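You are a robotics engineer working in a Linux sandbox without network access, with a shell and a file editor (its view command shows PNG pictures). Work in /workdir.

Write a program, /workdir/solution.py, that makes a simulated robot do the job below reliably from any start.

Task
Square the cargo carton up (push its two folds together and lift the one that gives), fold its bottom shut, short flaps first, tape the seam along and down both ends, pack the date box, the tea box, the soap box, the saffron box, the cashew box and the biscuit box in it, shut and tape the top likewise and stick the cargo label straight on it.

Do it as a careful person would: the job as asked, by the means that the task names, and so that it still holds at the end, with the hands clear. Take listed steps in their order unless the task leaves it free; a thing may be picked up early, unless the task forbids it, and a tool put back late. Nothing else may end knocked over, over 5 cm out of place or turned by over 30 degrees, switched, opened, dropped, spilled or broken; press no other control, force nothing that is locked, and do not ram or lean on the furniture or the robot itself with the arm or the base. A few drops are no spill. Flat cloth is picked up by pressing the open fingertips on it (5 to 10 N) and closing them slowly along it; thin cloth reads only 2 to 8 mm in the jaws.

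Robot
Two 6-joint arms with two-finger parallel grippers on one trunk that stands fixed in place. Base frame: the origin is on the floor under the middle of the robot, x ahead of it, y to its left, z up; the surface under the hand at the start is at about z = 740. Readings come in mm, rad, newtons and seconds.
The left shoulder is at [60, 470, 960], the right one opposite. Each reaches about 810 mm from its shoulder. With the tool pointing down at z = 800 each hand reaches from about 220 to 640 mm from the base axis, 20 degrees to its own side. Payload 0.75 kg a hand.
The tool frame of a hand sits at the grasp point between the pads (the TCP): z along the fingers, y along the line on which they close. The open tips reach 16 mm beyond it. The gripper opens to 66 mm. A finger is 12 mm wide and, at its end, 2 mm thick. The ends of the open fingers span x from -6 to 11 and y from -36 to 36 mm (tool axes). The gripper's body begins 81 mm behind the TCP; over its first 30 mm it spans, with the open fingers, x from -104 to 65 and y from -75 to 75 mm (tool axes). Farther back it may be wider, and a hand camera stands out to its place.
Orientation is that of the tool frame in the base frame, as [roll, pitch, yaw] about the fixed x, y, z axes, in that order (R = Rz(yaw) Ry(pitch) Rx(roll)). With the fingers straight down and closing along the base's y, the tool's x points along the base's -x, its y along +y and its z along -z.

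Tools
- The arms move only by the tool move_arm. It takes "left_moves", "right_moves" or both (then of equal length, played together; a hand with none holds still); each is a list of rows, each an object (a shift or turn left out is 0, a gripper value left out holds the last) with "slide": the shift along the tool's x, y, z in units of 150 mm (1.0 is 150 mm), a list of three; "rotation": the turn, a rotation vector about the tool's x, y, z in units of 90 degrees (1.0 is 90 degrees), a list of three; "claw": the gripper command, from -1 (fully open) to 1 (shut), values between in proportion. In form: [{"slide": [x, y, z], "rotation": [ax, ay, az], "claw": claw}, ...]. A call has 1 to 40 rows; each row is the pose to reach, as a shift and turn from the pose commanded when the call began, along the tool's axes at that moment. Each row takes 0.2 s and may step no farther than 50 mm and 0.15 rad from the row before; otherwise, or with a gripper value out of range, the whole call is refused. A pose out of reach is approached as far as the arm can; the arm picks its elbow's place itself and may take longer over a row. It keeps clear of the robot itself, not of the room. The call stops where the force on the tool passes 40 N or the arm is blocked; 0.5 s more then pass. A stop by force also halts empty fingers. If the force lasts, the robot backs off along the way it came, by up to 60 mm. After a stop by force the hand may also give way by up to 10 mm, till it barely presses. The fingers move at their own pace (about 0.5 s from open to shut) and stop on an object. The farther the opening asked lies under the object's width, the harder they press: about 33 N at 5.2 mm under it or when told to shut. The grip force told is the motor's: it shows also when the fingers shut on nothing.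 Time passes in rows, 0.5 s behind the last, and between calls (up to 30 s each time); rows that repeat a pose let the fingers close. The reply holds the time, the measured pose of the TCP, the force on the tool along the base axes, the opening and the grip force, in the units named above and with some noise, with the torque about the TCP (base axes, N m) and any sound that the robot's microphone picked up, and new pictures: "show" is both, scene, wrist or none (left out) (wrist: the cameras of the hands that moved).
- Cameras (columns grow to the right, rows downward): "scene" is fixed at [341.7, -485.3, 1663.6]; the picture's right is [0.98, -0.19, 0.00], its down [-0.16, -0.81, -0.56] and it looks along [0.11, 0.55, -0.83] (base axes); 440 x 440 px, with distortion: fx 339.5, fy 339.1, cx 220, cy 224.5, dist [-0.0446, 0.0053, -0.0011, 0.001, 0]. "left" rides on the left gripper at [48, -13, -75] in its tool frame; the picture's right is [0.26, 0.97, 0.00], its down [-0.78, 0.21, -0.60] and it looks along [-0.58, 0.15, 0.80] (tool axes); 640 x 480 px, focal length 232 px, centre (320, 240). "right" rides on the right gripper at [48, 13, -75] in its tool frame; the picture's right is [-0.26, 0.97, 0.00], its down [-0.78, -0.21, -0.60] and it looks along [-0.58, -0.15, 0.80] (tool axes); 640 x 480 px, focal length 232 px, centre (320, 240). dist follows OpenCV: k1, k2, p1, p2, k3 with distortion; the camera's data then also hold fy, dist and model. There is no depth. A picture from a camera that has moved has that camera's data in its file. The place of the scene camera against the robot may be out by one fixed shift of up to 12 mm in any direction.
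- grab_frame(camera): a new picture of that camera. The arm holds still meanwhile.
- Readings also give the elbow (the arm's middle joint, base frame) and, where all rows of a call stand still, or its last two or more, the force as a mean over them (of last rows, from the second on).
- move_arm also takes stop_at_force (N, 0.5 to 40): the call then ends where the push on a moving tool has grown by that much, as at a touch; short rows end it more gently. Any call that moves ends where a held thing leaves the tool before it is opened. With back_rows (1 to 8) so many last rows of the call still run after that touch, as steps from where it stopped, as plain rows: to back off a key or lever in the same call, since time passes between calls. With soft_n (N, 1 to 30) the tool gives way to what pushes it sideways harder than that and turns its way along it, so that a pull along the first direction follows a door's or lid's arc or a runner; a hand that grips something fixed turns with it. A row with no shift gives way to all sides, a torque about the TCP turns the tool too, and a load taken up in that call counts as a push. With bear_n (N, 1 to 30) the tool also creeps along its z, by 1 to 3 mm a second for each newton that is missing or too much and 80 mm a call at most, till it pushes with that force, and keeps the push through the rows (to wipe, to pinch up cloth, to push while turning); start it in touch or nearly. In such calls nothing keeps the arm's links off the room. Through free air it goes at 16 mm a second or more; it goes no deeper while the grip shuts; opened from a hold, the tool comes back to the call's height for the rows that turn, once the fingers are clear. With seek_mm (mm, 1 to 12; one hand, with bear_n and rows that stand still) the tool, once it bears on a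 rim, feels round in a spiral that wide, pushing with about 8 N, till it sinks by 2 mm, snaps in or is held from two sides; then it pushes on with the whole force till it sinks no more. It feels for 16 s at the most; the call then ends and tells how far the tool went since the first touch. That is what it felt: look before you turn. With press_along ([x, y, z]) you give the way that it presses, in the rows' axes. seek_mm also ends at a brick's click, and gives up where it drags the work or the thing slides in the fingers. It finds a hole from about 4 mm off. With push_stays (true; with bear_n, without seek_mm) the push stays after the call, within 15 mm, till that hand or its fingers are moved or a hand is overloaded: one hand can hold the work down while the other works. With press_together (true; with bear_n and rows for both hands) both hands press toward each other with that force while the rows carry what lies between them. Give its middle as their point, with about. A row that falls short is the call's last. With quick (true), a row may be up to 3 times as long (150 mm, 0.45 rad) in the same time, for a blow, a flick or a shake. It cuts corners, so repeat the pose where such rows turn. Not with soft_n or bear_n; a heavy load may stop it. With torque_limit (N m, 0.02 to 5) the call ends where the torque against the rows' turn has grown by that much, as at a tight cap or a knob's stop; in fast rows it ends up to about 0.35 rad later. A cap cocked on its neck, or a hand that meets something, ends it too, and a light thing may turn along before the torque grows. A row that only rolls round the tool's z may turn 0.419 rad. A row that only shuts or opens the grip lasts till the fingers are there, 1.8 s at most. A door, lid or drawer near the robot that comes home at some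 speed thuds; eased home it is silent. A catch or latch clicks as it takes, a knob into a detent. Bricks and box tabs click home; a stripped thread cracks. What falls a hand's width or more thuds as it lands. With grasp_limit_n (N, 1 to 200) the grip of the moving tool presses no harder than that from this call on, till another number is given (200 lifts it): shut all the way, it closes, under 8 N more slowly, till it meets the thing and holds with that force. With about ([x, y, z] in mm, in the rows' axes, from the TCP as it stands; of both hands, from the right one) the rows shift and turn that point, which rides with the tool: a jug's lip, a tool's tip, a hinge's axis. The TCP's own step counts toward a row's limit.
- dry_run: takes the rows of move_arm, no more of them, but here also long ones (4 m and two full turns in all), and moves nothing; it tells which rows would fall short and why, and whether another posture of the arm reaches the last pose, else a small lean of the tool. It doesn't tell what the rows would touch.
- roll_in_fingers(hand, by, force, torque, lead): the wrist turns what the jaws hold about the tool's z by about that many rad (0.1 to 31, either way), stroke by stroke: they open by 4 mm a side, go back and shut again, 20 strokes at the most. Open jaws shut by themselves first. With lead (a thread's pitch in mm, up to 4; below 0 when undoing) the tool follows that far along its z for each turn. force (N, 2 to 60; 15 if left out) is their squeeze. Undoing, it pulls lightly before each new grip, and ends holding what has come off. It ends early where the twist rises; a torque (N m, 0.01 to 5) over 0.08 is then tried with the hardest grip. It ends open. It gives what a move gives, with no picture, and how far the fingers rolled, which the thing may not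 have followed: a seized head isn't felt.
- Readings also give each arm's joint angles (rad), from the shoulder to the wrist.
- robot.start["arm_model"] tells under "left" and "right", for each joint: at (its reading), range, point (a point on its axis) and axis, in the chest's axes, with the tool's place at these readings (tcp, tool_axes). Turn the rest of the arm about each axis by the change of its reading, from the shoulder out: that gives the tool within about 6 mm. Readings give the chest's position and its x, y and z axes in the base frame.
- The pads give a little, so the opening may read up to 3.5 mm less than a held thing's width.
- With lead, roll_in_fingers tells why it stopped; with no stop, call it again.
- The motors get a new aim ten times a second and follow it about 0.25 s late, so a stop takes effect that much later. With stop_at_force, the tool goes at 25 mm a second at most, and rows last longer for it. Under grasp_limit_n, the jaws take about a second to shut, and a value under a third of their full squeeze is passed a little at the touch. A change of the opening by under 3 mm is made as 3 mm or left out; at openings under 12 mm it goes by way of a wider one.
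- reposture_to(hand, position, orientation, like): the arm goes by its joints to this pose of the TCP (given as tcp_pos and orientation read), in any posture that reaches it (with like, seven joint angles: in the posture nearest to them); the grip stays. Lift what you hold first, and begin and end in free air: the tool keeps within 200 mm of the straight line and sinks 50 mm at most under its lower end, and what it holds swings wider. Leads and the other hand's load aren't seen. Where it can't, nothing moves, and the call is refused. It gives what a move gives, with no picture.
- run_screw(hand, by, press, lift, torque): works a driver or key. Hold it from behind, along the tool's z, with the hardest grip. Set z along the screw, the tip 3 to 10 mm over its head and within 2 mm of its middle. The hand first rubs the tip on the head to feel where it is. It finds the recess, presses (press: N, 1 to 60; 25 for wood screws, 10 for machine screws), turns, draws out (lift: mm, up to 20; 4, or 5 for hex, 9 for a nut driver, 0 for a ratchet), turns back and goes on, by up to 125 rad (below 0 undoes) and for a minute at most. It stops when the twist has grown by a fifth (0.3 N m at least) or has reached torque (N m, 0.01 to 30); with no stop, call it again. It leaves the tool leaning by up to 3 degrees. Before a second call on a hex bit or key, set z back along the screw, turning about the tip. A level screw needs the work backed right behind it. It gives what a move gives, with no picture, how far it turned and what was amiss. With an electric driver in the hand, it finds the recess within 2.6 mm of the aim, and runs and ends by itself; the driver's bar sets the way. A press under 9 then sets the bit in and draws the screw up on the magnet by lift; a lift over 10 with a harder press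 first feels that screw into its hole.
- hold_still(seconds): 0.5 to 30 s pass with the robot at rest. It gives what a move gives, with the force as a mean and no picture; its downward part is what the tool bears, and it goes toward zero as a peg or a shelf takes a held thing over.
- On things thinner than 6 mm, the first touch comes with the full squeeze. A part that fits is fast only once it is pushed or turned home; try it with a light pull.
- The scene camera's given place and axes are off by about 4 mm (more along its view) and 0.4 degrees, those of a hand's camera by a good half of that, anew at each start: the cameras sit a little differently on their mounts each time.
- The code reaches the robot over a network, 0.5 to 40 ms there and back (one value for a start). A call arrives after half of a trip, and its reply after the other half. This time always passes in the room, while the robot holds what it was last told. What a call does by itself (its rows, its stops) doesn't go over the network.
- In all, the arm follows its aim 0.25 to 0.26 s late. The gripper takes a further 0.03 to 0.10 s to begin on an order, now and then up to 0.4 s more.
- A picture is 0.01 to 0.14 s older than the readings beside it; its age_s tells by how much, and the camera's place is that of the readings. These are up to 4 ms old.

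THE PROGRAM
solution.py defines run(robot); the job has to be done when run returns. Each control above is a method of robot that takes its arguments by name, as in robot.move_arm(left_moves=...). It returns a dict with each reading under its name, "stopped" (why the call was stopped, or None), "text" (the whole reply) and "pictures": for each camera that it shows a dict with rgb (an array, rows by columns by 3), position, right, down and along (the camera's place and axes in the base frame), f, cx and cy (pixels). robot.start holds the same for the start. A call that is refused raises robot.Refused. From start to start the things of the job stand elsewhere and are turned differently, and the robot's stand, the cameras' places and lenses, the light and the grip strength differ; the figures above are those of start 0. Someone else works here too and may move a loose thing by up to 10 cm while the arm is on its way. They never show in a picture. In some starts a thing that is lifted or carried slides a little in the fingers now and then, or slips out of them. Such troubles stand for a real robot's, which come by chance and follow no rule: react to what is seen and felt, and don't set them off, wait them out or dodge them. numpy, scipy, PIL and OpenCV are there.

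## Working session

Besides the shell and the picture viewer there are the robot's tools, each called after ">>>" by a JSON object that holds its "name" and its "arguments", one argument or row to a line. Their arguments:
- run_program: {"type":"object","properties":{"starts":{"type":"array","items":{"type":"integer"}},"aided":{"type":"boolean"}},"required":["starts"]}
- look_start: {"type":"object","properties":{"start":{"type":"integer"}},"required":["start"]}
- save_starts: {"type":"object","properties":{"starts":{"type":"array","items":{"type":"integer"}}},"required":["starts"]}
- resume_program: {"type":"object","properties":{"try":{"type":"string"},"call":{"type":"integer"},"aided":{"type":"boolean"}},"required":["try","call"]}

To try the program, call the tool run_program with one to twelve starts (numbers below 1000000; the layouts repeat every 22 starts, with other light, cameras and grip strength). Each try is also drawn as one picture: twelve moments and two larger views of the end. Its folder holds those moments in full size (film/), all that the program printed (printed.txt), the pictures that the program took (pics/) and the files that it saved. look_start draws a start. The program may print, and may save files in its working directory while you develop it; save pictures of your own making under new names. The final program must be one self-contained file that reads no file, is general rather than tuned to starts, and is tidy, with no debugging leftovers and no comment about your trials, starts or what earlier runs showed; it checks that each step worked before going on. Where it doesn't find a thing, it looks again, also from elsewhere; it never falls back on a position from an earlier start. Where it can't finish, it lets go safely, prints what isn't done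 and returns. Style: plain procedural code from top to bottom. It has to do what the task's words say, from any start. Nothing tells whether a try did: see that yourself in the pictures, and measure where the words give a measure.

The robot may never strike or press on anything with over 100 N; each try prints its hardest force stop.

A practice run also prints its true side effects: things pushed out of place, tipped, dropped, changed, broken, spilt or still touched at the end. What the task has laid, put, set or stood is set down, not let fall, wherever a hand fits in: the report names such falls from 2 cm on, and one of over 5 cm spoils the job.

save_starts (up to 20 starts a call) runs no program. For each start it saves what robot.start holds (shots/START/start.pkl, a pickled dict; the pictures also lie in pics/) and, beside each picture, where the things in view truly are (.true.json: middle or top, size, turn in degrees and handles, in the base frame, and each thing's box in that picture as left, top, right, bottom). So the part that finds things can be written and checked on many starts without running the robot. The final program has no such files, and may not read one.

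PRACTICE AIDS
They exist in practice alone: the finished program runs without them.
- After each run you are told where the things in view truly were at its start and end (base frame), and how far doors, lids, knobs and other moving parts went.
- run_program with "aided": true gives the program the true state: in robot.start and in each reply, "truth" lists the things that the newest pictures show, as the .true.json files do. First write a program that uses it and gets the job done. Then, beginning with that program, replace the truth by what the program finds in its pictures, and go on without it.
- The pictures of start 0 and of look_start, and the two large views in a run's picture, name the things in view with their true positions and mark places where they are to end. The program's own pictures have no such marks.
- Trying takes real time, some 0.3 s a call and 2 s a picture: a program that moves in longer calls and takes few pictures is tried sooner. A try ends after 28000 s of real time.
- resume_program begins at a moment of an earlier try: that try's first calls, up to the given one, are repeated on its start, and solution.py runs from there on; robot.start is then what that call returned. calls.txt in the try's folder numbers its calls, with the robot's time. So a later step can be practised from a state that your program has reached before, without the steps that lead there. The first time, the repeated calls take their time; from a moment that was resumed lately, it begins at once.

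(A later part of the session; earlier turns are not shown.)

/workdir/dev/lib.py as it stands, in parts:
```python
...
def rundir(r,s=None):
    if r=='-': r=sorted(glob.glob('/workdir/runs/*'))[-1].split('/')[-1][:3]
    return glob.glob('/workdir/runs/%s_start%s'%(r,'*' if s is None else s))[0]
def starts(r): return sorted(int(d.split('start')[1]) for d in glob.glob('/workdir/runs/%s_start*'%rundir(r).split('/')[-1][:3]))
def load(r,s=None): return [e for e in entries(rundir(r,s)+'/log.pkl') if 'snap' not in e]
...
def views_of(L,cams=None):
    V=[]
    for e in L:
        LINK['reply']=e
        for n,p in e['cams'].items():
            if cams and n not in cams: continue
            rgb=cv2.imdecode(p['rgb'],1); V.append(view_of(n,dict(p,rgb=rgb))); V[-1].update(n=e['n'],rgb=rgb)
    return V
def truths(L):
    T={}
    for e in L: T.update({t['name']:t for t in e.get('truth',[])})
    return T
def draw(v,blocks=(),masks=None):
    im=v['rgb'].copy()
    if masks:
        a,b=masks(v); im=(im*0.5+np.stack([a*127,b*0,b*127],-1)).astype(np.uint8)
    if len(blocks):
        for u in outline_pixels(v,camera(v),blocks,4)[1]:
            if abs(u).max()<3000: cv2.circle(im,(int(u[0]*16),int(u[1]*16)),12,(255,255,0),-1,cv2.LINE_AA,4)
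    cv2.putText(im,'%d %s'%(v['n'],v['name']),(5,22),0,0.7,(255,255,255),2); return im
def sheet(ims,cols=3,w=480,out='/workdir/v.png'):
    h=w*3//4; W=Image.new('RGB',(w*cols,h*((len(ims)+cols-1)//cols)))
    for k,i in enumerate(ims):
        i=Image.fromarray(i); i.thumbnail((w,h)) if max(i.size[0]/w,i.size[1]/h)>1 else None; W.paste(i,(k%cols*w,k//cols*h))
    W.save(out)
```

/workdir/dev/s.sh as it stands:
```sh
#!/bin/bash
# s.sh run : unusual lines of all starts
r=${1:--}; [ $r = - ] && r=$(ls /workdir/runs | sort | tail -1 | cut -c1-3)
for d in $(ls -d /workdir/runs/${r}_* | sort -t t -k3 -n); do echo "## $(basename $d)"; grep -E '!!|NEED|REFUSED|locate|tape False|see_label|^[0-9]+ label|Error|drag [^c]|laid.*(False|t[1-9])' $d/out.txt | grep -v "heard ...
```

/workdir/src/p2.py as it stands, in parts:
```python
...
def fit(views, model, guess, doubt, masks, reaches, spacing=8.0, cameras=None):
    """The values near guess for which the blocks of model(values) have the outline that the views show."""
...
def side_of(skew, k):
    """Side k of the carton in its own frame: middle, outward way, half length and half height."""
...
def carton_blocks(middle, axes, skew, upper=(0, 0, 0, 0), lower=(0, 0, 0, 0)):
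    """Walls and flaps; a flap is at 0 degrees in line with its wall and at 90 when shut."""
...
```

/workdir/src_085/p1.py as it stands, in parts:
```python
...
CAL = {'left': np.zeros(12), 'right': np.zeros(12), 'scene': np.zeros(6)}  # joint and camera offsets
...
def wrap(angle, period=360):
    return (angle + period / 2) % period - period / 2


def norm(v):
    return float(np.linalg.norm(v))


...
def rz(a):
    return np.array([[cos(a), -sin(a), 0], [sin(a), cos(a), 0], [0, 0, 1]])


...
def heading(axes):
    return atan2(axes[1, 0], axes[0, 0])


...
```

```bash
cd /workdir; ls runs | tail -13; for s in 2 5 6 7 10 11 12 13 15 16 17 19; do echo "## $s"; grep -E "red tape gun|dropped at|box \[" runs/086_start$s/out.txt | paste - - | sed 's/dropped at/d/; s/ (0 ago)//' | cut -c1-170; done
```

```text
085_start9
086_start10
086_start11
086_start12
086_start13
086_start15
086_start16
086_start17
086_start19
086_start2
086_start5
086_start6
086_start7
## 2
205 d 3 of 30 [ 629.3 -420.4  937.7]	213 red tape gun [628.0, -398.0, 769.0] y39 t0 z[740.0, 798.0] (8 ago) [[566.0, -470.0, 769.0]]
247 d 14 of 15 [ 411.4   77.9 1003.9]	256 date box [420.0, 53.0, 765.0] y-96 t180 z[747.0, 783.0]
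266 d 1 of 23 [327.1 510.4 878.3]	275 tea box [312.0, 511.0, 760.0] y-142 t0 z[740.0, 780.0]
285 d 17 of 25 [ 506.6  119.9 1061. ]	294 soap box [613.0, 80.0, 755.0] y88 t180 z[740.0, 770.0]
304 d 18 of 19 [ 409.2  -13.1 1014.2]	313 saffron box [358.0, -65.0, 777.0] y73 t90 z[747.0, 807.0]
323 d 8 of 29 [508.2 231.5 973.8]	332 cashew box [513.0, 244.0, 759.0] y20 t0 z[740.0, 778.0]
342 d 13 of 28 [ 561.4  111.1 1083.3]	351 biscuit box [540.0, 62.0, 757.0] y117 t0 z[740.0, 775.0]
## 5
235 d 30 of 31 [ 550.4 -139.  1151.3]	243 red tape gun [620.0, -334.0, 915.0] y72 t2 z[880.0, 949.0] (11 ago) [[608.0, -429.0, 918.0]]
278 d 10 of 17 [ 507.2  204.2 1012.2]	287 date box [504.0, 194.0, 758.0] y-67 t0 z[740.0, 776.0]
297 d 6 of 35 [444.4 456.6 902.3]	306 tea box [449.0, 442.0, 760.0] y-99 t0 z[740.0, 780.0]
316 d 35 of 36 [ 409.4  -14.3 1011.4]	325 soap box [406.0, -28.0, 762.0] y-89 t4 z[744.0, 780.0]
335 d 2 of 23 [544.4 457.2 866.9]	344 saffron box [544.0, 441.0, 751.0] y92 t0 z[740.0, 762.0]
354 d 2 of 22 [627.1 306.6 888.1]	363 cashew box [632.0, 301.0, 759.0] y-170 t0 z[740.0, 778.0]
373 d 5 of 27 [652.8 364.1 906. ]	382 biscuit box [660.0, 375.0, 757.0] y11 t0 z[740.0, 775.0]
## 6
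207 d 2 of 29 [ 539.6 -414.8  926.9]	215 red tape gun [595.0, -425.0, 769.0] y66 t0 z[740.0, 798.0] (8 ago) [[573.0, -518.0, 769.0]]
249 d 12 of 13 [ 414.4   73.3 1004. ]	258 date box [440.0, 52.0, 765.0] y-65 t180 z[747.0, 783.0]
268 d 4 of 20 [508.9 450.8 914.6]	277 tea box [498.0, 455.0, 760.0] y-18 t0 z[740.0, 780.0]
287 d 18 of 29 [ 488.   170.3 1051.9]	296 soap box [506.0, 152.0, 755.0] y151 t0 z[740.0, 770.0]
306 d 14 of 25 [550.2 192.6 994.8]	315 saffron box [574.0, 175.0, 751.0] y154 t0 z[740.0, 762.0]
325 d 8 of 26 [552.2 150.7 999.4]	334 cashew box [583.0, 24.0, 759.0] y-170 t180 z[740.0, 778.0]
346 d 10 of 39 [599.3 384.3 912.3]	355 biscuit box [588.0, 403.0, 757.0] y-103 t0 z[740.0, 775.0]
## 7
222 d 11 of 29 [ 592.4 -377.   994.9]	230 red tape gun [536.0, -390.0, 902.0] y83 t14 z[836.0, 969.0] (11 ago) [[542.0, -482.0, 926.0]]
264 d 10 of 15 [ 438.1  194.8 1022.5]	273 date box [444.0, 193.0, 758.0] y-85 t0 z[740.0, 776.0]
284 d 41 of 42 [ 422.3   74.3 1002.3]	293 tea box [397.0, 5.0, 767.0] y-95 t180 z[747.0, 787.0]
304 d 6 of 19 [524.2 277.3 923.8]	313 soap box [532.0, 234.0, 755.0] y53 t0 z[740.0, 770.0]
334 d 23 of 35 [ 485.4  104.4 1033.8]	343 saffron box [543.0, 92.0, 751.0] y142 t180 z[740.0, 762.0]
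355 d 7 of 19 [567.4 143.4 974. ]	364 cashew box [571.0, 138.0, 759.0] y-43 t0 z[740.0, 778.0]
376 d 11 of 24 [581.1 231.2 994.7]	385 biscuit box [589.0, 211.0, 779.0] y12 t27 z[740.0, 818.0]
## 10
220 d 6 of 29 [ 571.5 -411.6  953. ]	228 red tape gun [611.0, -392.0, 769.0] y127 t0 z[740.0, 798.0] (8 ago) [[681.0, -456.0, 769.0]]
262 d 15 of 18 [ 417.7   91.5 1010.1]	271 date box [438.0, 45.0, 764.0] y-83 t177 z[743.0, 785.0]
281 d 7 of 22 [471.3 425.8 951.1]	290 tea box [475.0, 430.0, 795.0] y-26 t0 z[775.0, 815.0]
300 d 22 of 25 [ 464.6   19.2 1014. ]	309 soap box [416.0, -67.0, 790.0] y89 t90 z[747.0, 832.0]
319 d 7 of 23 [519.4 219.  969.1]	328 saffron box [535.0, 215.0, 751.0] y169 t0 z[740.0, 762.0]
338 d 18 of 19 [ 422.1  -22.9 1003.9]	347 cashew box [368.0, 30.0, 786.0] y-13 t90 z[743.0, 828.0]
375 d 6 of 21 [485.  194.8 973.2]	384 biscuit box [492.0, 166.0, 764.0] y-9 t90 z[740.0, 788.0]
## 11
206 d 16 of 31 [ 611.9 -332.6 1035.1]	214 red tape gun [611.0, -381.0, 901.0] y69 t15 z[834.0, 969.0] (11 ago) [[595.0, -471.0, 925.0]]
248 d 13 of 14 [ 410.2   75.1 1004.7]	257 date box [422.0, 44.0, 765.0] y92 t180 z[747.0, 784.0]
267 d 15 of 24 [ 523.5  275.2 1023.3]	276 tea box [630.0, 268.0, 760.0] y49 t180 z[740.0, 780.0]
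286 d 3 of 32 [445.6 290.5 897. ]	295 soap box [416.0, 303.0, 766.0] y-100 t90 z[740.0, 792.0]
305 d 15 of 32 [493.  229.9 965.2]	314 saffron box [494.0, 218.0, 751.0] y-149 t0 z[740.0, 762.0]
326 d 34 of 36 [ 417.    -1.2 1028.3]	335 cashew box [417.0, -69.0, 790.0] y-116 t90 z[747.0, 832.0]
347 d 34 of 39 [ 458.2   19.  1011. ]	356 biscuit box [347.0, 53.0, 765.0] y-97 t0 z[747.0, 783.0]
## 12
## 13
205 d 16 of 28 [ 613.7 -313.1 1053.2]	213 red tape gun [622.0, -374.0, 902.0] y82 t14 z[837.0, 968.0] (11 ago) [[626.0, -467.0, 925.0]]
247 d 11 of 20 [ 548.4  265.  1000.4]	256 date box [542.0, 249.0, 758.0] y112 t0 z[740.0, 776.0]
267 d 10 of 18 [ 445.5  218.9 1024.5]	276 tea box [469.0, 218.0, 760.0] y-123 t0 z[740.0, 780.0]
286 d 13 of 21 [ 489.3  103.4 1067.3]	295 soap box [551.0, 88.0, 755.0] y-102 t180 z[740.0, 770.0]
305 d 18 of 23 [ 511.2   62.7 1030.2]	314 saffron box [574.0, -15.0, 751.0] y-45 t0 z[740.0, 762.0]
324 d 11 of 28 [ 577.4  189.9 1041.7]	333 cashew box [591.0, 147.0, 759.0] y154 t0 z[740.0, 778.0]
343 d 5 of 21 [637.  311.4 923.8]	352 biscuit box [654.0, 291.0, 757.0] y150 t0 z[740.0, 775.0]
## 15
210 d 10 of 29 [ 578.  -370.1  987.8]	218 red tape gun [591.0, -437.0, 789.0] y138 t90 z[676.0, 903.0] (8 ago) [[660.0, -500.0, 772.0]]
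252 d 11 of 16 [ 496.4  149.4 1031.3]	261 date box [542.0, 147.0, 758.0] y-16 t180 z[740.0, 776.0]
271 d 7 of 19 [511.7 276.9 958.6]	280 tea box [507.0, 271.0, 760.0] y-33 t0 z[740.0, 780.0]
291 d 10 of 31 [ 565.9  235.8 1014.9]	300 soap box [606.0, 147.0, 785.0] y149 t141 z[745.0, 826.0]
311 d 13 of 19 [ 463.2  108.8 1047.2]	320 saffron box [435.0, 93.0, 770.0] y-103 t90 z[747.0, 792.0]
339 d 10 of 28 [562.9 332.1 954.2]	348 cashew box [571.0, 329.0, 759.0] y178 t0 z[740.0, 778.0]
358 d 6 of 35 [362.8 487.7 893.1]	367 biscuit box [362.0, 496.0, 757.0] y-106 t0 z[740.0, 775.0]
## 16
206 d 16 of 30 [ 582.8 -305.1 1072.8]	214 red tape gun [529.0, -384.0, 914.0] y72 t1 z[882.0, 946.0] (11 ago) [[517.0, -478.0, 916.0]]
248 d 6 of 25 [412.4 251.  966. ]	257 date box [420.0, 171.0, 758.0] y2 t180 z[740.0, 776.0] (1 ago)
267 d 7 of 15 [439.9 274.7 984.8]	276 tea box [463.0, 242.0, 777.0] y-94 t22 z[740.0, 814.0]
## 17
205 d 28 of 29 [ 538.9 -133.2 1145.7]	213 red tape gun [623.0, -372.0, 913.0] y83 t0 z[884.0, 943.0] (11 ago) [[629.0, -467.0, 914.0]]
247 d 7 of 20 [563.9 366.  948.9]	256 date box [605.0, 360.0, 767.0] y89 t90 z[740.0, 795.0]
268 d 23 of 29 [ 515.2  190.5 1044.1]	277 tea box [508.0, 181.0, 760.0] y106 t0 z[740.0, 780.0] (1 ago)
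288 d 19 of 24 [ 445.    63.4 1090.7]	297 soap box [459.0, 13.0, 762.0] y89 t180 z[747.0, 777.0]
307 d 15 of 23 [ 567.8  126.2 1035.7]	316 saffron box [557.0, 80.0, 751.0] y93 t0 z[740.0, 762.0]
326 d 10 of 20 [ 563.8  181.4 1004.3]	335 cashew box [622.0, 150.0, 765.0] y156 t90 z[740.0, 790.0]
408 d 15 of 21 [ 529.1   77.  1040.6]	417 biscuit box [591.0, -29.0, 764.0] y175 t90 z[740.0, 788.0]
## 19
```

```bash
cd /workdir; dev/s.sh 086 150 | grep -v "heard: thud\|LEFT" | head -150
```

```text
## 086_start2
## 086_start5
51 locate gun [ 722.2 -435.3   82.4] off inf err [5.4 8.7 0.4] calls 0
52 locate tea [382.8 495.6 119. ] off inf err [-7.   0.6  0. ] calls 0
52 locate saffron [518.  489.5  96.1] off inf err [-6.8  2.5  1.1] calls 0
52 locate biscuit [657.5 466.   52.2] off inf err [-7.3  5.   0.2] calls 0
152 drag gun [ 722.2 -435.3   82.4] [ 638.  -410.9   62.4]
155 locate gun [ 722.9 -439.    83.1] off 4 err [6.1 5.  1.1] calls 0
161 locate gun [ 663.9 -423.8   71.8] off 30 err [7.2 6.2 0.8] calls 0
161 drag gun [ 663.9 -423.8   71.8] [ 623.9 -403.8   71.8]
164 locate gun [ 663.8 -424.2   71.5] off 1 err [7.1 5.8 0.5] calls 0
170 locate gun [ 625.9 -412.9   70.4] off 9 err [7.1 6.1 0.4] calls 0
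172 locate gun [ 626.3 -414.7   71.1] off 2 err [7.5 4.3 1.1] calls 0
216 locate gun [ 622.5 -419.3   72.3] off 6 err [7.8 2.7 1.3] calls 0
226 locate gun [ 621.8 -422.    72.4] off 3 err [ 7.  -0.   1.4] calls 0
289 locate tea [381.8 495.6 119.9] off 1 err [-7.9  0.6  0.9] calls 0
327 locate saffron [517.6 490.5  95.9] off 1 err [-7.1  3.5  0.9] calls 0
365 locate biscuit [658.1 465.9  53.7] off 2 err [-6.7  4.9  1.7] calls 0
## 086_start6
51 locate gun [ 528.6 -458.6   79.9] off inf err [ 3.   6.4 -0.1] calls 0
143 locate gun [ 527.5 -457.7   80.2] off 1 err [2.  7.3 0.2] calls 0
338 locate biscuit [564.6 505.8 138.2] off 7 err [-0.9 -0.2  1.2] calls 2
## 086_start7
51 locate gun [ 530.7 -470.2   79. ] off inf err [-7.6  0.  -1. ] calls 0
145 locate gun [ 529.  -470.8   79.1] off 2 err [-9.3 -0.6 -0.9] calls 0
155 locate gun [ 540.  -486.8   79.4] off 19 err [-9.4 -0.6 -0.6] calls 0
157 locate gun [ 539.2 -486.7   79.3] off 1 err [-10.1  -0.5  -0.7] calls 0
202 locate gun [ 545.2 -490.3   81.2] off 7 err [-10.2  -1.   -0.8] calls 0
212 locate gun [ 545.4 -490.1   81.6] off 0 err [-10.   -0.9  -0.4] calls 0
277 !! box_drops/take_box:1610 None left hand OOR: row 4 (row 4: the arm would meet the robot's body; short by 4.0 mm and 0.0 rad)
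324 locate saffron [343.9 483.  108.6] off 81 err [ 3.6  2.2 -0.4] calls 9
347 locate cashew [545.8 310.3   0.6] off 3 err [ 0.4 -0.4 -1.4] calls 2
368 locate biscuit [541.8 507.   30.9] off 3 err [ 1.4  0.3 -1.1] calls 2
## 086_start10
70 locate tea [300.7 528.7  16.7] off inf err [ 1.7  3.  -1.3] calls 18
146 drag gun [ 630.  -475.6   99.6] [ 570.  -455.6   99.6]
155 locate gun [ 544.5 -475.3   76.2] off 40 err [-2.6  5.   0.2] calls 0
353 !! box_drops/take_box:1620 None left hand OOR: row 1 (row 1: the arm can't take that pose from this posture; short by 0.0 mm and 0.052 rad)
356 locate biscuit [463.9 369.7 173.3] off 40 err [-0.2  3.   0.3] calls 0
356 drag biscuit [463.9 369.7 173.3] [433.9 279.7 203.3]
365 locate biscuit [436.4 282.6 186.4] off 17 err [ 0.3  1.9 -0.6] calls 0
## 086_start11
51 locate gun [ 599.8 -462.1   68.4] off inf err [9.8 3.6 0.4] calls 0
143 locate gun [ 592.9 -465.7   68.1] off 8 err [2.9 0.  0.1] calls 0
318 locate cashew [498.9 338.8 112.8] off 4 err [ 0.8  0.4 -0.2] calls 2
339 locate biscuit [503.7 548.8 140.9] off 3 err [ 0.7  1.5 -0.1] calls 2
## 086_start12
52 locate saffron [559.9 474.   83.1] off inf err [7.7 0.6 0.1] calls 0
52 locate cashew [470.  314.3  94.3] off inf err [6.9 1.8 0.3] calls 0
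145 locate gun [ 583.5 -502.2  -76.9] off 180 err [-7.6  3.4  0.1] calls 0
147 locate gun [ 581.4 -503.   102.9] off 180 err [-9.8  2.6 -0.1] calls 0
193 locate gun [ 592.9 -508.1  104.9] off 8 err [-6.2 -0.5 -0.1] calls 0
201 drag gun [ 592.9 -508.1  104.9] [ 552.9 -488.1  104.9]
210 locate gun [ 576.4 -478.7  113.3] off 27 err [-5.7  2.9 -0.7] calls 0
212 locate gun [ 576.8 -482.3  -66.4] off 180 err [-5.4 -0.7 -0.4] calls 0
214 locate gun [ 572.1 -479.3  113.1] off 180 err [-10.    2.3  -0.9] calls 0
216 locate gun [ 576.8 -482.2  -66.6] off 180 err [-5.3 -0.6 -0.6] calls 0
218 locate gun [ 572.  -478.9  113.4] off 180 err [-10.1   2.7  -0.6] calls 0
220 locate gun [ 576.9 -482.5  293.3] off 180 err [-5.2 -0.9 -0.7] calls 0
222 locate gun [ 573.  -480.2  113.5] off 180 err [-9.1  1.4 -0.5] calls 0
224 locate gun [ 577.1 -482.3  293.3] off 180 err [-5.1 -0.7 -0.7] calls 0
224 NEED gun_drop/take_gun/need:1847 the tape gun cannot be picked up
## 086_start13
335 locate biscuit [642.2 434.2  -6.2] off 5 err [-9.5  3.4  0.8] calls 0
## 086_start15
51 locate gun [ 531.6 -459.5   80.7] off inf err [6.7 4.  0.7] calls 0
331 locate cashew [477.4 523.7  53.1] off 7 err [-5.5  2.2  1.1] calls 0
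## 086_start16
276 drag soap [462.5 301.3   8.5] [462.5 391.3   8.5]
282 locate soap [461.4 302.8   7.7] off 2 err [-1.   0.8  0.7] calls 2
282 NEED drag/drag/need:1847 a pose is out of reach
## 086_start17
260 locate tea [316.  506.9  79.7] off 4 err [-2.8  3.3  0.7] calls 2
299 locate saffron [634.  528.9 153.5] off 4 err [-6.8  3.3  0.5] calls 0
318 locate cashew [499.2 433.7 122.8] off 9 err [-7.6  8.1  0.8] calls 0
355 locate biscuit [657.  345.2  75.8] off 4 err [-4.8  3.7  1.8] calls 18
364 locate biscuit [685.6 343.3  82.2] off 29 err [-4.2  5.8  0.2] calls 2
364 drag biscuit [685.6 343.3  82.2] [715.6 433.3 112.2]
369 locate biscuit [685.3 343.7  82.3] off 0 err [-4.5  6.1  0.3] calls 2
375 locate biscuit [715.1 428.7 101.5] off 12 err [-2.7  3.1  7.5] calls 0
379 locate biscuit [713.1 432.1  95.2] off 7 err [-4.7  6.5  1.2] calls 2
384 drag biscuit [713.1 432.1  95.2] [653.1 462.1 125.2]
387 locate biscuit [747.  435.7  90.8] off 34 err [-6.8  7.1  1.8] calls 0
387 drag biscuit [747.  435.7  90.8] [657.  465.7 120.8]
396 locate biscuit [659.3 454.6 104.3] off 20 err [-7.5 -0.9  0.3] calls 0
400 locate biscuit [660.8 458.6 102.2] off 5 err [-6.   3.1 -1.8] calls 2
## 086_start19
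51 locate gun [ 652.8 -531.    81.2] off inf err [13.6  4.8  1.2] calls 0
138 !! shut_flaps/fold_second_long_flap:1292 stopped in row 31 (right hand): the force on the tool passed its limit at 40 N (the readings are from aft
146 !! shut_flaps/fold_second_long_flap:1292 stopped in row 31 (right hand): the force on the tool passed its limit at 40 N (the readings are from aft
147 NEED shut_flaps/fold_second_long_flap/need:1847 the second long flap does not go down
```

```bash
cd /workdir; cat > dev/t17.py <<'E'
import sys; exec(open('/workdir/dev/lib.py').read())
ims=[]
for s in (2,5,6,7,10,11,13,15,16,17):
    L=load('086',s); G=[e for e in L if 'gun_drop' in e['tag'] and e['cams']]
    n0=[e['n'] for e in L if 'drop_on' in e['tag']][0]
    after=[(e['n'],t['centre'],t['yaw'],t['tilt']) for e in L if e['n']>n0 for t in e.get('truth',[]) if t['name']=='red tape gun']
    print(s,n0,after[:1],after[-1:])
    V=views_of([e for e in G if e['n']>n0]); V=[v for v in V if v['name']=='scene'][:1]+[v for v in V if v['name']=='right'][3:4]
    for v in V: v['name']+=' s%d'%s; ims.append(draw(v))
sheet(ims,6,320)
E
python3 dev/t17.py
```

```text
2 203 [(204, [628.0, -398.0, 769.0], 39.0, 0)] [(339, [628.0, -398.0, 769.0], 39.0, 0)]
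5 233 [] []
6 205 [(206, [595.0, -425.0, 769.0], 66.0, 0)] [(352, [595.0, -425.0, 769.0], 66.0, 0)]
7 220 [] []
10 218 [(219, [611.0, -392.0, 769.0], 127.0, 0)] [(381, [611.0, -392.0, 769.0], 127.0, 0)]
11 204 [] []
13 203 [(238, [671.0, -434.0, 789.0], 126.0, 90)] [(340, [671.0, -434.0, 789.0], 126.0, 90)]
15 208 [(209, [591.0, -437.0, 789.0], 138.0, 90)] [(364, [591.0, -437.0, 789.0], 138.0, 90)]
16 204 [(258, [618.0, -482.0, 789.0], 122.0, 90)] [(289, [618.0, -482.0, 789.0], 122.0, 90)]
17 203 [] []
```

View /workdir/v.png

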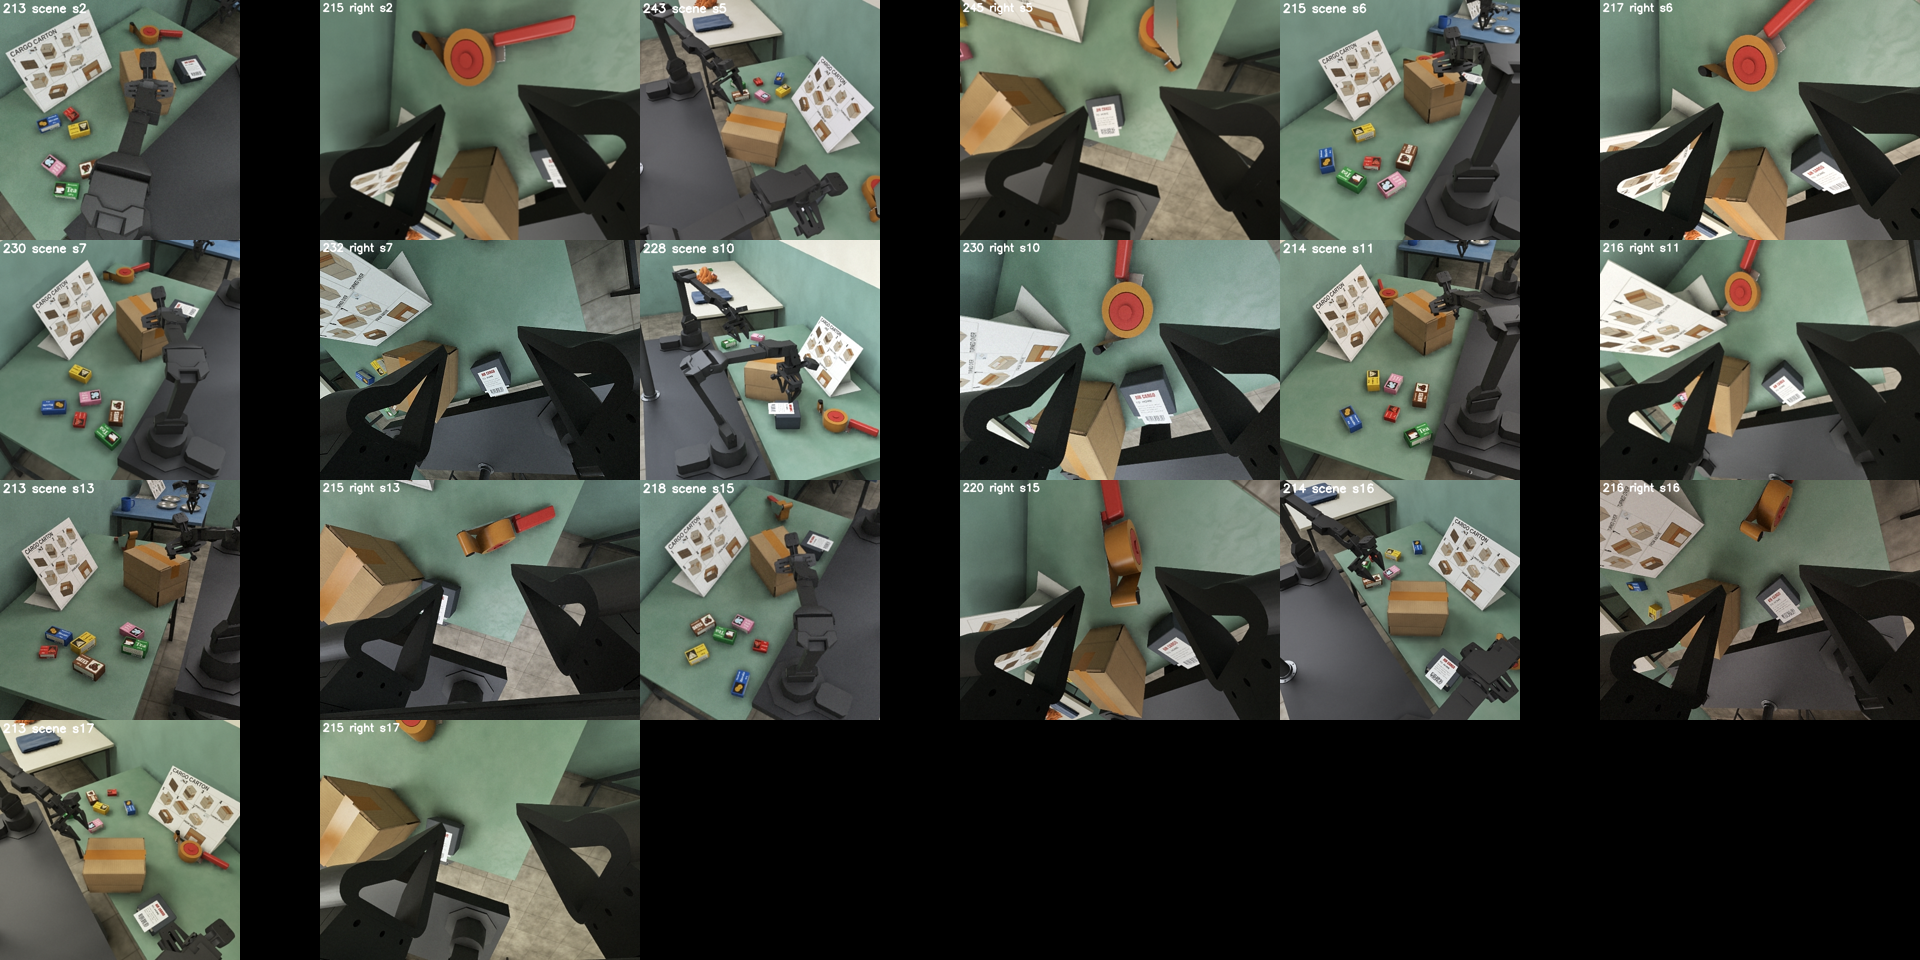

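```bash
cd /workdir
grep -v roll runs/086_start19/out.txt | cut -c1-210 | tail -22; python3 dev/v.py 086 19 104 147 | cut -c1-190
```

```text
0 == survey 0 s
38 gauge [-0.1 -9.1  0. ]
51 locate gun [ 652.8 -531.    81.2] off inf err [13.6  4.8  1.2] calls 0
52 == square 105 s
52 drag carton [431.1  58.1   4.9] [480.  50.  12.]
64 locate carton [474.2  54.   12.4] off 7 err [43.  -4.2  8.4] calls 0
69 see open_tube [494.6 -29.6 745.2] 103 skew 89 [] moved 3 err [ 1.6  0.1 -0.2] 0.8 true wall [2.0] tilt 0 
87 see open_tube [484.5  19.1 828.3] 103 skew -4 [] moved 97 err [ 1.6 -1.4 -0.2] 1.5 true wall [92.0] tilt 0 
87 == stand 182 s
92 see carry_by_flap [485.6  15.5 828.4] 103 skew -3 [] moved 4 err [ 2.6 -4.6 -0.2] 1.1 true wall [92.0] tilt 0 
103 see carry_by_flap [390.3 -34.6 876.8] 147 skew 5 [ 1  0  1 -2] moved 10 err [ 3.7 -2.   0.8] 1.7 true wall [86.0] tilt 90 
103 == shut1 212 s
108 see fold_short_flaps [387.7 -34.9 876.8] 147 skew 4 [ 3  0  1 -2] moved 3 err [ 2.7 -3.6  0.8] 2.0 true wall [86.0] tilt 90 
118 see trap_short_flaps [388.  -28.9 876.8] 146 skew 1 [50 -3 95 -1] moved 6 err [ 4.  -2.  -0.2] 1.1 true wall [87.9] tilt 90 lb56 rb111
121 !! shut_flaps/trap_short_flaps:1274 stopped in row 13 (left hand): the held thing left the tool; the commanded pose is now the measured one 
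127 see fold_second_long_flap [388.3 -32.1 876.8] 145 skew 2 [90  0 90 38] moved 3 err [ 2.2 -0.8  0.8] -0.2 true wall [87.7] tilt 90 lb88 bb34 rb89
135 see fold_second_long_flap [382.7 -29.1 876.8] 144 skew 2 [90 35 90 20] moved 6 err [ 2.4 -2.8  0.8] 1.2 true wall [87.8] tilt 90 fb34 lb88 bb16 rb88
138 !! shut_flaps/fold_second_long_flap:1292 stopped in row 31 (right hand): the force on the tool passed its limit at 40 N (the readings are from after the stop); the commanded pose is now the measured one 
143 see fold_second_long_flap [367.1 -25.5 876.8] 139 skew 2 [91 38 90 19] moved 16 err [ 1.5 -4.8  0.8] 1.7 true wall [88.7] tilt 90 fb34 lb88 bb16 rb85
146 !! shut_flaps/fold_second_long_flap:1292 stopped in row 31 (right hand): the force on the tool passed its limit at 40 N (the readings are from after the stop); the commanded pose is now the measured one 
147 NEED shut_flaps/fold_second_long_flap/need:1847 the second long flap does not go down
153 == end 314 s, cpu 29
104 travel:461 L(-1 0 -0) F(0 -0 0) g36 C=(333 -110 876) y-35 t90 w=86
105 travel:461 R(-5 2 1) F(-5 -2 -2) g36
109 fold_short_flaps:1249 L(-1 -0 0) F(1 -0 2) g36 R(-1 1 -1) F(0 1 2) g36
110 fold_short_flaps:1250 L(-2 -1 1) F(0 -1 -0) g36 R(3 -1 1) F(5 3 1) g36
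111 settle:372 R(1 -1 -0) F(6 2 1) g36
112 fold_short_flaps:1255 L(-1 1 -0) F(-2 2 -1) g36 R(-0 1 -0) F(4 3 0) g36
113 fold_short_flaps:1258 L(-1 2 -5) F(2 -0 5) g0 R(-2 2 -5) F(-2 -0 7) g0 C=(333 -107 876) y-35 t90 rb=111 lb=108 w=88 fb=-2 bb=-2 ft=2
114 trap_short_flaps:1265 L(-1 1 -1) F(1 0 -2) g44 C=(333 -107 877) y-35 t90 lb=56
115 travel:461 L(1 0 -2) F(-1 0 1) g44 C=(334 -107 877) y-35 t90
119 trap_short_flaps:1269 L(1 -1 0) F(1 -3 1) g44
120 trap_short_flaps:1270 L(1 1 -2) F(2 -1 8) g44 C=(334 -107 876) y-35 t90 lb=105
121 trap_short_flaps:1274 L(0 1 2) F(-1 2 4) g11 C=(334 -109 876) y-35 t90 rb=109 lb=94 bb=34
122 trap_short_flaps:1274 L(0 0 2) F(-1 5 11) g10 C=(334 -110 876) y-35 t90 lb=88 fb=-1
123 fold_second_long_flap:1281 R(-7 7 14) F(2 2 1) g0 rb=89 bt=-1
124 fold_second_long_flap:1285 R(-7 4 12) F(2 2 1) g0
128 fold_second_long_flap:1287 R(-1 -0 4) F(-1 0 2) g66 bt=-2 ft=3
129 fold_second_long_flap:1290 L(1 -0 2) F(-2 2 9) g10 R(-1 -0 -0) F(-3 -4 -0) g65 C=(336 -112 876) y-34 t90 fb=4 bt=-1 ft=1
130 fold_second_long_flap:1292 L(7 7 3) F(-0 3 -1) g16 R(-6 11 31) F(-4 -4 39) g64 C=(336 -99 880) y-35 t89 lb=89 fb=59 bb=16 rb=88 bt=6 ft=-9
131 fold_second_long_flap:1294 R(-0 1 1) F(0 -1 -2) g66 C=(327 -104 876) y-37 t90 fb=34 lb=88 bt=1 ft=0
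132 fold_second_long_flap:1285 R(-0 2 1) F(1 2 0) g66
136 fold_second_long_flap:1287 R(-1 1 2) F(1 0 2) g66
137 fold_second_long_flap:1290 L(1 -1 2) F(0 3 8) g10 R(-1 0 0) F(-2 -2 0) g66 C=(325 -109 877) y-37 t90 lb=89 fb=29 w=90 bb=36 rb=86 ft=1
138 fold_second_long_flap:1292 L(1 1 4) F(1 1 0) g15 R(-4 8 37) F(-0 -2 5) g65 C=(323 -97 881) y-33 t89 fb=58 bb=16 w=88 rb=87 lt=1 ft=-7
139 fold_second_long_flap:1294 R(1 0 7) F(2 2 -0) g66 C=(306 -92 876) y-43 t90 fb=34 lb=88 w=89 rb=85 ft=-1
140 fold_second_long_flap:1285 R(0 1 5) F(2 2 0) g66 C=(306 -93 876) y-43 t90
142 see_carton:969 bt=0
144 fold_second_long_flap:1287 R(1 -1 1) F(-0 1 0) g66
145 fold_second_long_flap:1290 L(-0 -3 4) F(-0 0 8) g10 R(0 1 2) F(-3 -2 -1) g66 C=(306 -101 877) y-41 t90 lb=87 fb=29 bb=34 w=90 ft=1
146 fold_second_long_flap:1292 L(1 -2 6) F(1 -0 1) g15 R(-5 9 36) F(-1 -1 5) g65 C=(303 -91 880) y-40 t87 lb=89 fb=60 bb=16 w=88 rb=87 bt=1 ft=-4
147 fold_second_long_flap:1294 R(1 1 6) F(2 3 0) g66 C=(290 -87 876) y-48 t90 lb=87 fb=34 w=89 rb=84 ft=-1
```

```bash
cd /workdir; cat dev/camerr.py | head -40; cat dev/truecam.py | head -40; python3 - <<'E'
exec(open('/workdir/dev/lib.py').read())
for r in ('085','086'):
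  for s in starts(r):
    e=[e for e in load(r,s) if e['n']==45][0]; print(r,s,e['cal']['left'][:6],e['cal']['right'][:6],e['cal']['left'][6:9],e['cal']['right'][6:9],e['cal']['scene'][:3])
E
```

```text
import json,pickle,numpy as np,itertools
from scipy.optimize import least_squares
from scipy.spatial.transform import Rotation as Rot
np.set_printoptions(precision=1,suppress=True,linewidth=200)
def corners(t):
    s=np.array(t['size'])/2;R=Rot.from_euler('z',t['yaw'],degrees=True).as_matrix()
    return np.array([np.array(t['centre'])+R@(s*np.array(k)) for k in itertools.product([-1,1],repeat=3)])
for i in range(20):
    d=pickle.load(open(f'shots/{i}/start.pkl','rb'))
    for cam in ['left']:
        c=d['pictures'][cam];T=[t for t in json.load(open(f'shots/{i}/pics/000_{cam}.true.json'))['things'] if 'box' in t and t['name'].endswith(' box')]
        T=[t for t in T if t['box'][0]>1 and t['box'][1]>1 and t['box'][2]<638 and t['box'][3]<478]
        if len(T)<3: continue
        R0=np.column_stack([c['right'],c['down'],c['along']]);tcp=np.array(d[cam+'_tcp_pos'])
        def res(x):
            dR=Rot.from_rotvec(np.radians(x[3:])).as_matrix();R=dR@R0;p=tcp+x[:3]+dR@(c['position']-tcp);o=[]
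            for t in T:
                q=(corners(t)-p)@R;uv=q[:,:2]/q[:,2:]*c['f']+[320,240]
                o+=list(np.r_[uv.min(0),uv.max(0)]-t['box'])
            return np.array(o)
        s=least_squares(res,np.zeros(6));print(i,cam,len(T),'tcp shift',s.x[:3],'rot deg',s.x[3:],'rms %.1f -> %.2f'%(np.sqrt(np.mean(res(np.zeros(6))**2)),np.sqrt(np.mean(s.fun**2))))
"""dev only: true camera pose from box tops"""
import sys;sys.path.insert(0,'/workdir/dev')
from kin import *
import pickle,itertools,json,cv2,os
from scipy.optimize import least_squares
def corners(t):
    s=np.array(t['size'])/2;R=rz(math.radians(t['yaw']))
    return np.array([np.array(t['centre'])+R@(s*np.array(k)) for k in itertools.product([-1,1],repeat=3)])
def Hbox(t,p,R,f,m,k=1.0):
    # rectified px -> image px
    Rb=rz(math.radians(t['yaw']));sx,sy,sz=t['size'];o=np.array(t['centre'])+Rb@[-sx/2-m,sy/2+m,sz/2]
    K=np.array([[f,0,319.5],[0,f,239.5],[0,0,1]])
    return K@R.T@np.column_stack([Rb[:,0]/k,-Rb[:,1]/k,o-p]),(int((sx+2*m)*k),int((sy+2*m)*k))
def templates():
    if os.path.exists('/workdir/dev/tpl.pkl'): return pickle.load(open('/workdir/dev/tpl.pkl','rb'))
    acc={}
    for i in (3,4,6,7,15,17,18):
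        d=pickle.load(open(f'/workdir/shots/{i}/start.pkl','rb'));c=d['pictures']['left']
        T=[t for t in json.load(open(f'/workdir/shots/{i}/pics/000_left.true.json'))['things'] if 'box' in t and t['name'].endswith(' box')]
        T=[t for t in T if t['box'][0]>1 and t['box'][1]>1 and t['box'][2]<638 and t['box'][3]<478]
        R0=np.column_stack([c['right'],c['down'],c['along']])
        def res(x):
            R=rotvec(x[3:]/57)@R0;o=[]
            for t in T:
                q=(corners(t)-c['position']-x[:3])@R;uv=q[:,:2]/q[:,2:]*c['f']+[320,240];o+=list(np.r_[uv.min(0),uv.max(0)]-t['box'])
            return np.array(o)
        x=least_squares(res,np.zeros(6)).x
        for t in T:
            H,sz=Hbox(t,c['position']+x[:3],rotvec(x[3:]/57)@R0,c['f'],0)
            acc.setdefault(t['name'],[]).append(cv2.warpPerspective(c['rgb'],H,sz,flags=cv2.INTER_CUBIC|cv2.WARP_INVERSE_MAP))
    tp={k:np.median(v,0).astype(np.uint8) for k,v in acc.items()}
    pickle.dump(tp,open('/workdir/dev/tpl.pkl','wb'));return tp
def box_points(c,T):
    tp=templates();R0=np.column_stack([c['right'],c['down'],c['along']]);P=[];U=[]
    for t in T:
        if t['name'] not in tp: continue
        m=45;H,sz=Hbox(t,c['position'],R0,c['f'],m)
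        if (np.array(t['centre'])-c['position'])@R0[:,2]<50: continue
        im=cv2.warpPerspective(c['rgb'],H,sz,flags=cv2.INTER_CUBIC|cv2.WARP_INVERSE_MAP);tm=tp[t['name']]
        r=cv2.matchTemplate(cv2.GaussianBlur(im,(0,0),2),cv2.GaussianBlur(tm,(0,0),2),cv2.TM_CCOEFF_NORMED);_,v,_,l=cv2.minMaxLoc(r)
085 1 [ 0.1  1.  -0.8 -2.3  2.6  2.8] [ 0.5  0.   0.1 -1.7  1.2 -1.8] [-0.9 -0.   4.8] [ 0.9 -0.2 -4.5] [-4.5 -2.3  6.6]
085 2 [-1.7 -0.2  0.5  4.4 -0.  -0.3] [ 0.4  0.5 -0.5 -1.2  0.1 -2.5] [ 1.2  0.3 -6.4] [ 0.7 -0.  -0.3] [0.  3.5 0.4]
085 3 [-0.4  0.7 -0.5  0.2  1.6  0.8] [ 0.2  0.3 -0.4 -0.7  1.4 -2.6] [ 1.2 -1.8  2.7] [ 1.3 -0.5 -0.3] [0.3 4.3 6. ]
085 4 [-0.8  0.2 -0.2  2.1  1.6  0.6] [ 1.1  0.2  0.5 -3.5 -0.8  0.8] [ 1.1  0.7 -0.8] [-1.8  3.5 -1.8] [-0.4 10.4 -2.7]
085 5 [-0.9  0.3 -0.  -0.8  0.5  0.7] [ 0.4  0.7 -0.6  0.4 -2.8 -0.9] [ 2.2 -0.4  0.3] [-0.7 -0.8 -0.9] [ 6.4 -8.6  5. ]
085 8 [ 1.   1.  -0.9 -3.2 -0.7 -1.7] [-0.1 -0.1  0.3 -0.5 -1.3 -0.5] [ 2.6 -1.4  0.6] [-3.   1.  -2.9] [ 1.5 -0.3  1.5]
085 9 [-1.9  0.   0.4  2.6 -0.4  0.5] [ 0.6  0.7 -0.8 -0.6 -1.7  1.1] [ 1.1 -1.  -3.6] [1.2 0.1 2.4] [-0.5  3.4  0.3]
085 14 [-0.   0.8 -0.8 -0.6  0.6 -1.1] [-0.4  0.1 -0.2 -0.3  1.3  0. ] [ 1.   1.3 -1.7] [-1.1 -0.6 -2.8] [ 0.9  3.5 -8.1]
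086 2 [-1.8 -0.1  0.5  4.4 -0.  -0.3] [ 0.4  0.6 -0.5 -1.2  0.1 -2.5] [ 1.2  0.4 -6.6] [ 0.4 -0.4 -0.8] [0.1 3.4 0.6]
086 5 [-0.9  0.4 -0.1 -0.8  0.5  0.7] [ 0.5  0.6 -0.6  0.4 -2.8 -1. ] [ 2.1 -0.1 -0.3] [-1.  -0.8 -1. ] [ 5.9 -8.7  5.1]
086 6 [ 1.2  0.9 -0.8 -3.8  0.2 -0.5] [-0.8 -0.1  0.3  2.6 -1.  -5.5] [ 0.7 -0.3 -1.5] [0.6 1.7 1.3] [ 3.3  6.8 -4.7]
086 7 [-0.1  0.9 -0.8  1.2 -3.7 -0.9] [-0.6  0.3 -0.5 -1.3 -0.3 -2.8] [-0.8  0.5  4. ] [ 0.5 -1.2 -2.3] [-5.9 -0.2 -0.5]
086 10 [-0.1  0.2  0.   0.7  0.2 -1.1] [ 0.2  0.4 -0.  -1.3  1.4  2.5] [ 1.4 -0.8 -2.4] [-0.9  0.8  1. ] [-0.5  4.5 -3.8]
086 11 [ 0.2  0.1  0.3 -1.2  0.   1.5] [-0.4  0.5 -0.3  1.2  0.4 -1.6] [ 1.3 -0.   0.9] [ 0.1  2.5 -1.1] [0.9 3.7 1. ]
086 12 [ 1.2  0.3 -0.2 -1.3 -1.4  2. ] [-0.4  0.   0.6 -1.6  1.2  0.9] [ 2.9 -1.  -3.8] [-0.3  1.9  1.1] [-5.3  3.5 -4.1]
086 13 [-1.1  0.3  0.2  1.4  1.   4.7] [-0.  -0.   0.   0.5  0.1 -2.6] [ 2.  -0.6 -4.2] [ 2.7  1.7 -3.6] [ 1.8  7.1 -5.6]
086 15 [-1.   0.1  0.5  1.   0.3 -1.2] [ 1.3  0.7 -0.7 -2.7 -1.3  0.5] [ 2.3  1.5 -1.7] [ 0.8 -0.1 -1.3] [ 0.2 -0.5 -0.8]
086 16 [-0.8  0.8 -1.3  1.4 -1.2  1.4] [-0.9  0.5 -0.6  1.8 -3.6 -1.5] [-0.1 -2.7  1.2] [-0.9 -0.3  0.3] [9.8 0.1 1.5]
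086 17 [ 0.7  0.9 -0.8 -3.7  0.8  1.6] [ 0.   0.1  0.1 -0.1 -1.6 -1.9] [ 2.2 -1.2  1.7] [-0.2  1.2 -1.4] [0.9 3.2 4. ]
086 19 [-0.   0.7  0.1 -2.9  0.8 -0.5] [ 0.9  0.1 -0.2 -0.3 -1.7 -2.5] [0.2 0.4 0.7] [-2.4 -2.5 -1.7] [-2.7 -0.2 -0. ]
```

```bash
cd /workdir; cat > dev/t18.py <<'E'
import sys; exec(open('/workdir/dev/lib.py').read())
# per-camera estimate of the standing carton against the truth, in the carton's frame
for r in sys.argv[1].split(','):
  for s in starts(r):
    L=load(r,s); out=open(rundir(r,s)+'/out.txt').read(); g=np.array([float(x) for x in out.split('gauge [')[1].split(']')[0].split()])
    o=[]
    for i,e in enumerate(L):
        if 'see_carton' in e['tag'] and 'scene' in e['cams'] and e['stage']=='shut1' and any(k in e['tag'] for k in ('fold_short','fold_second')) and len(o)<2:
            CAL.update(e['cal']); V=views_of(L[i:i+3]); C=L[i+3]['carton']; T=truths(L[:i+3]); t=T['cargo carton']
            a=heading(C['axes']); a+=wrap(t['yaw']-a,180); ax=rz(a)
            mid=min((np.array(t['centre'])-g-ax@side_of(C['skew'],k)[0] for k in (1,3)),key=lambda m:norm(m-C['middle'])); mid[2]=C['middle'][2]
            res=[]
            for v in V:
                f=lambda x:carton_blocks(mid+ax@x[:3],ax,C['skew'],x[3:],C['lower'])
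                x=fit([v],f,np.r_[0,0,0,C['upper']],[8,8,8,3,3,3,3],card_in_room,(20,10,5,3)); res.append('%s%s'%(v['name'][0],x[:3].round().astype(int)))
            o.append('joint%s '%((C['middle']-mid)@ax)[:2].round().astype(int)+' '.join(res))
    print(r,s,' | '.join(o))
E
python3 dev/t18.py 085,086; for d in runs/086_*; do echo $(basename $d) $(grep " gun \[" $d/out.txt | grep score | head -4 | sed 's/.*gap [0-9]* //' | tr '\n' ' '); done
```

```text
085 1 joint[0 2] s[0 1 2] l[0 0 0] r[ 1  0 -4] | joint[-2  4] s[  0  -8 -19] l[-2  0 -1] r[ 1 -5 -4]
085 2 
085 3 joint[0 3] s[0 3 0] l[-2  1 -2] r[ 0  1 -4] | joint[0 0] s[0 4 5] l[-4  4 -3] r[-1 -1 -2]
085 4 joint[-1 -1] s[ 1 -1  0] l[ 0 -4  0] r[-1 -1 -1] | joint[-4 -5] s[ 0 -4  1] l[-4  0  0] r[-5 -3  1]
085 5 joint[-2 -2] s[-1 -1  0] l[-2 -3  0] r[-1 -2 -2] | joint[-3 -4] s[-2 -5  0] l[0 0 0] r[-5 -3  0]
085 8 joint[ 0 -1] s[ 3 -2  1] l[ 0  0 -2] r[ 0 -2 -5] | joint[-3 -2] s[ 1 -3  1] l[-5  2 -2] r[-3  1  2]
085 9 joint[-2  1] s[-1  0 -1] l[-2  1  0] r[-3 -1 -4] | joint[-3 -2] s[-2 -3 -1] l[-4  0  0] r[-4  0  1]
085 14 joint[1 1] s[ 6 -4 -2] l[ 0  1 -1] r[ 2  0 -4] | joint[ 4 -4] s[ 8 -7  0] l[ 1  0 -3] r[ 4 -3  0]
086 2 joint[1 1] s[ 2  0 -3] l[ 1  0 -1] r[ 1  0 -4] | joint[ 0 -2] s[ 4 -3  1] l[ 0  2 -1] r[ 0 -1  3]
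086 5 joint[-3 -1] s[-2 -1  1] l[-2 -4 -1] r[-1 -2 -2] | joint[-4 -7] s[-2 -6  2] l[0 0 0] r[-5 -3  4]
086 6 joint[ 2 -2] s[10 -7  3] l[ 0 -3 -3] r[ 2 -1  0] | joint[-1 -4] s[ 9 -8  5] l[-4  0 -1] r[-1 -4 -1]
086 7 joint[ 2 -2] s[ 8 -5  1] l[ 1  1 -2] r[ 2  1 -3] | joint[ 2 -2] s[ 5 -3 -1] l[ 0  1 -1] r[1 3 7]
086 10 joint[2 1] s[ 1  4 -2] l[ 3 -2  1] r[ 1 -1 -3] | joint[0 1] s[-2 12  5] l[0 0 0] r[0 2 5]
086 11 joint[-1 -2] s[ 7 -7  2] l[-2 -4 -2] r[-1 -4 -3] | joint[-3 -5] s[ 10 -13   7] l[-3 -1  0] r[-3 -5 -1]
086 12 joint[ 3 -2] s[ 2 -2 -3] l[ 3 -2 -3] r[ 3 -2 -2] | joint[-3 -5] s[-4  4 10] l[-2 -2  1] r[-3 -2  1]
086 13 joint[-2 -1] s[ 4 -6 -1] l[-2  0  0] r[-2  1 -4] | joint[-2 -4] s[ 4 -8  1] l[-3  0  0] r[-3  2  3]
086 15 joint[-1 -2] s[ 2 -4  0] l[-1 -4 -1] r[-1 -2 -3] | joint[-3 -4] s[ 2 -6  3] l[-3  2 -2] r[-4 -3  2]
086 16 joint[1 0] s[2 2 3] l[ 0 -2 -3] r[ 3  2 -1] | joint[-1 -2] s[1 1 8] l[-3  3 -3] r[-2 -3  3]
086 17 joint[1 0] s[1 0 0] l[ 1  0 -2] r[ 2  0 -4] | joint[2 3] s[ 2  2 -2] l[-1 -1  0] r[ 0 -2  1]
086 19 joint[-1  1] s[-3  1 -1] l[-3 -4 -1] r[ 2  0 -4] | joint[-3 -1] s[-4  1  1] l[-3 -2  1] r[-2 -1 -1]
086_start10 [1.7 0.9 3. ] [ 7.6 -1.2 4.5] [ 5.6 -1. 4.2] [ 6.7 -1.6 4.2]
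086_start11 [ 6.9 -2.7 1.5] [9.7 3.2 0.1] [8.2 3.2 1.4] [8.7 2.9 0.4]
086_start12 [ 3.4 4.7 -2.6] [7.9 1.8 3.8] [6.5 1.3 3.1] [5.9 1.4 1.7]
086_start13 [ 6.4 -0.7 -0. ] [10.8 -0.1 -0.4] [11.3 0.5 -1.7] [10.3 -1.2 1.8]
086_start15 [ 7.6 -6.6 -1.1] [ 9.7 3.9 -0.1] [9.8 4.7 0.7] [9.1 4.9 0.7]
086_start16 [ 3. -1.8 1.6] [ 6.8 -0.2 3.3] [ 7.2 -0.4 2.8] [ 6.6 -0.6 2.9]
086_start17 [ 2.1 -0.6 -0.1] [8.2 1.7 4.6] [7.4 0.8 4.1] [7.6 1.1 4.8]
086_start19
086_start2 [ 5.7 -1.2 -1.2] [8.6 0.3 2.2] [8.2 0.8 1.8] [ 8.1 -0.2 2.5]
086_start5 [ 7.8 -7.5 -1.5] [ 8.7 2.6 -0.4] [7.9 3. 0.2] [7.2 1.8 1. ]
086_start6 [ 4. -1.1 4. ] [ 6.2 -2. 2.8] [ 6.1 -1.8 3. ] [ 6.1 -1. 3.3]
086_start7 [ 6.2 22. 103.1] [-1.1 8.5 0.8] [ 6.2 -5.2 9.5] [ 5.7 -6.1 7.6]
```

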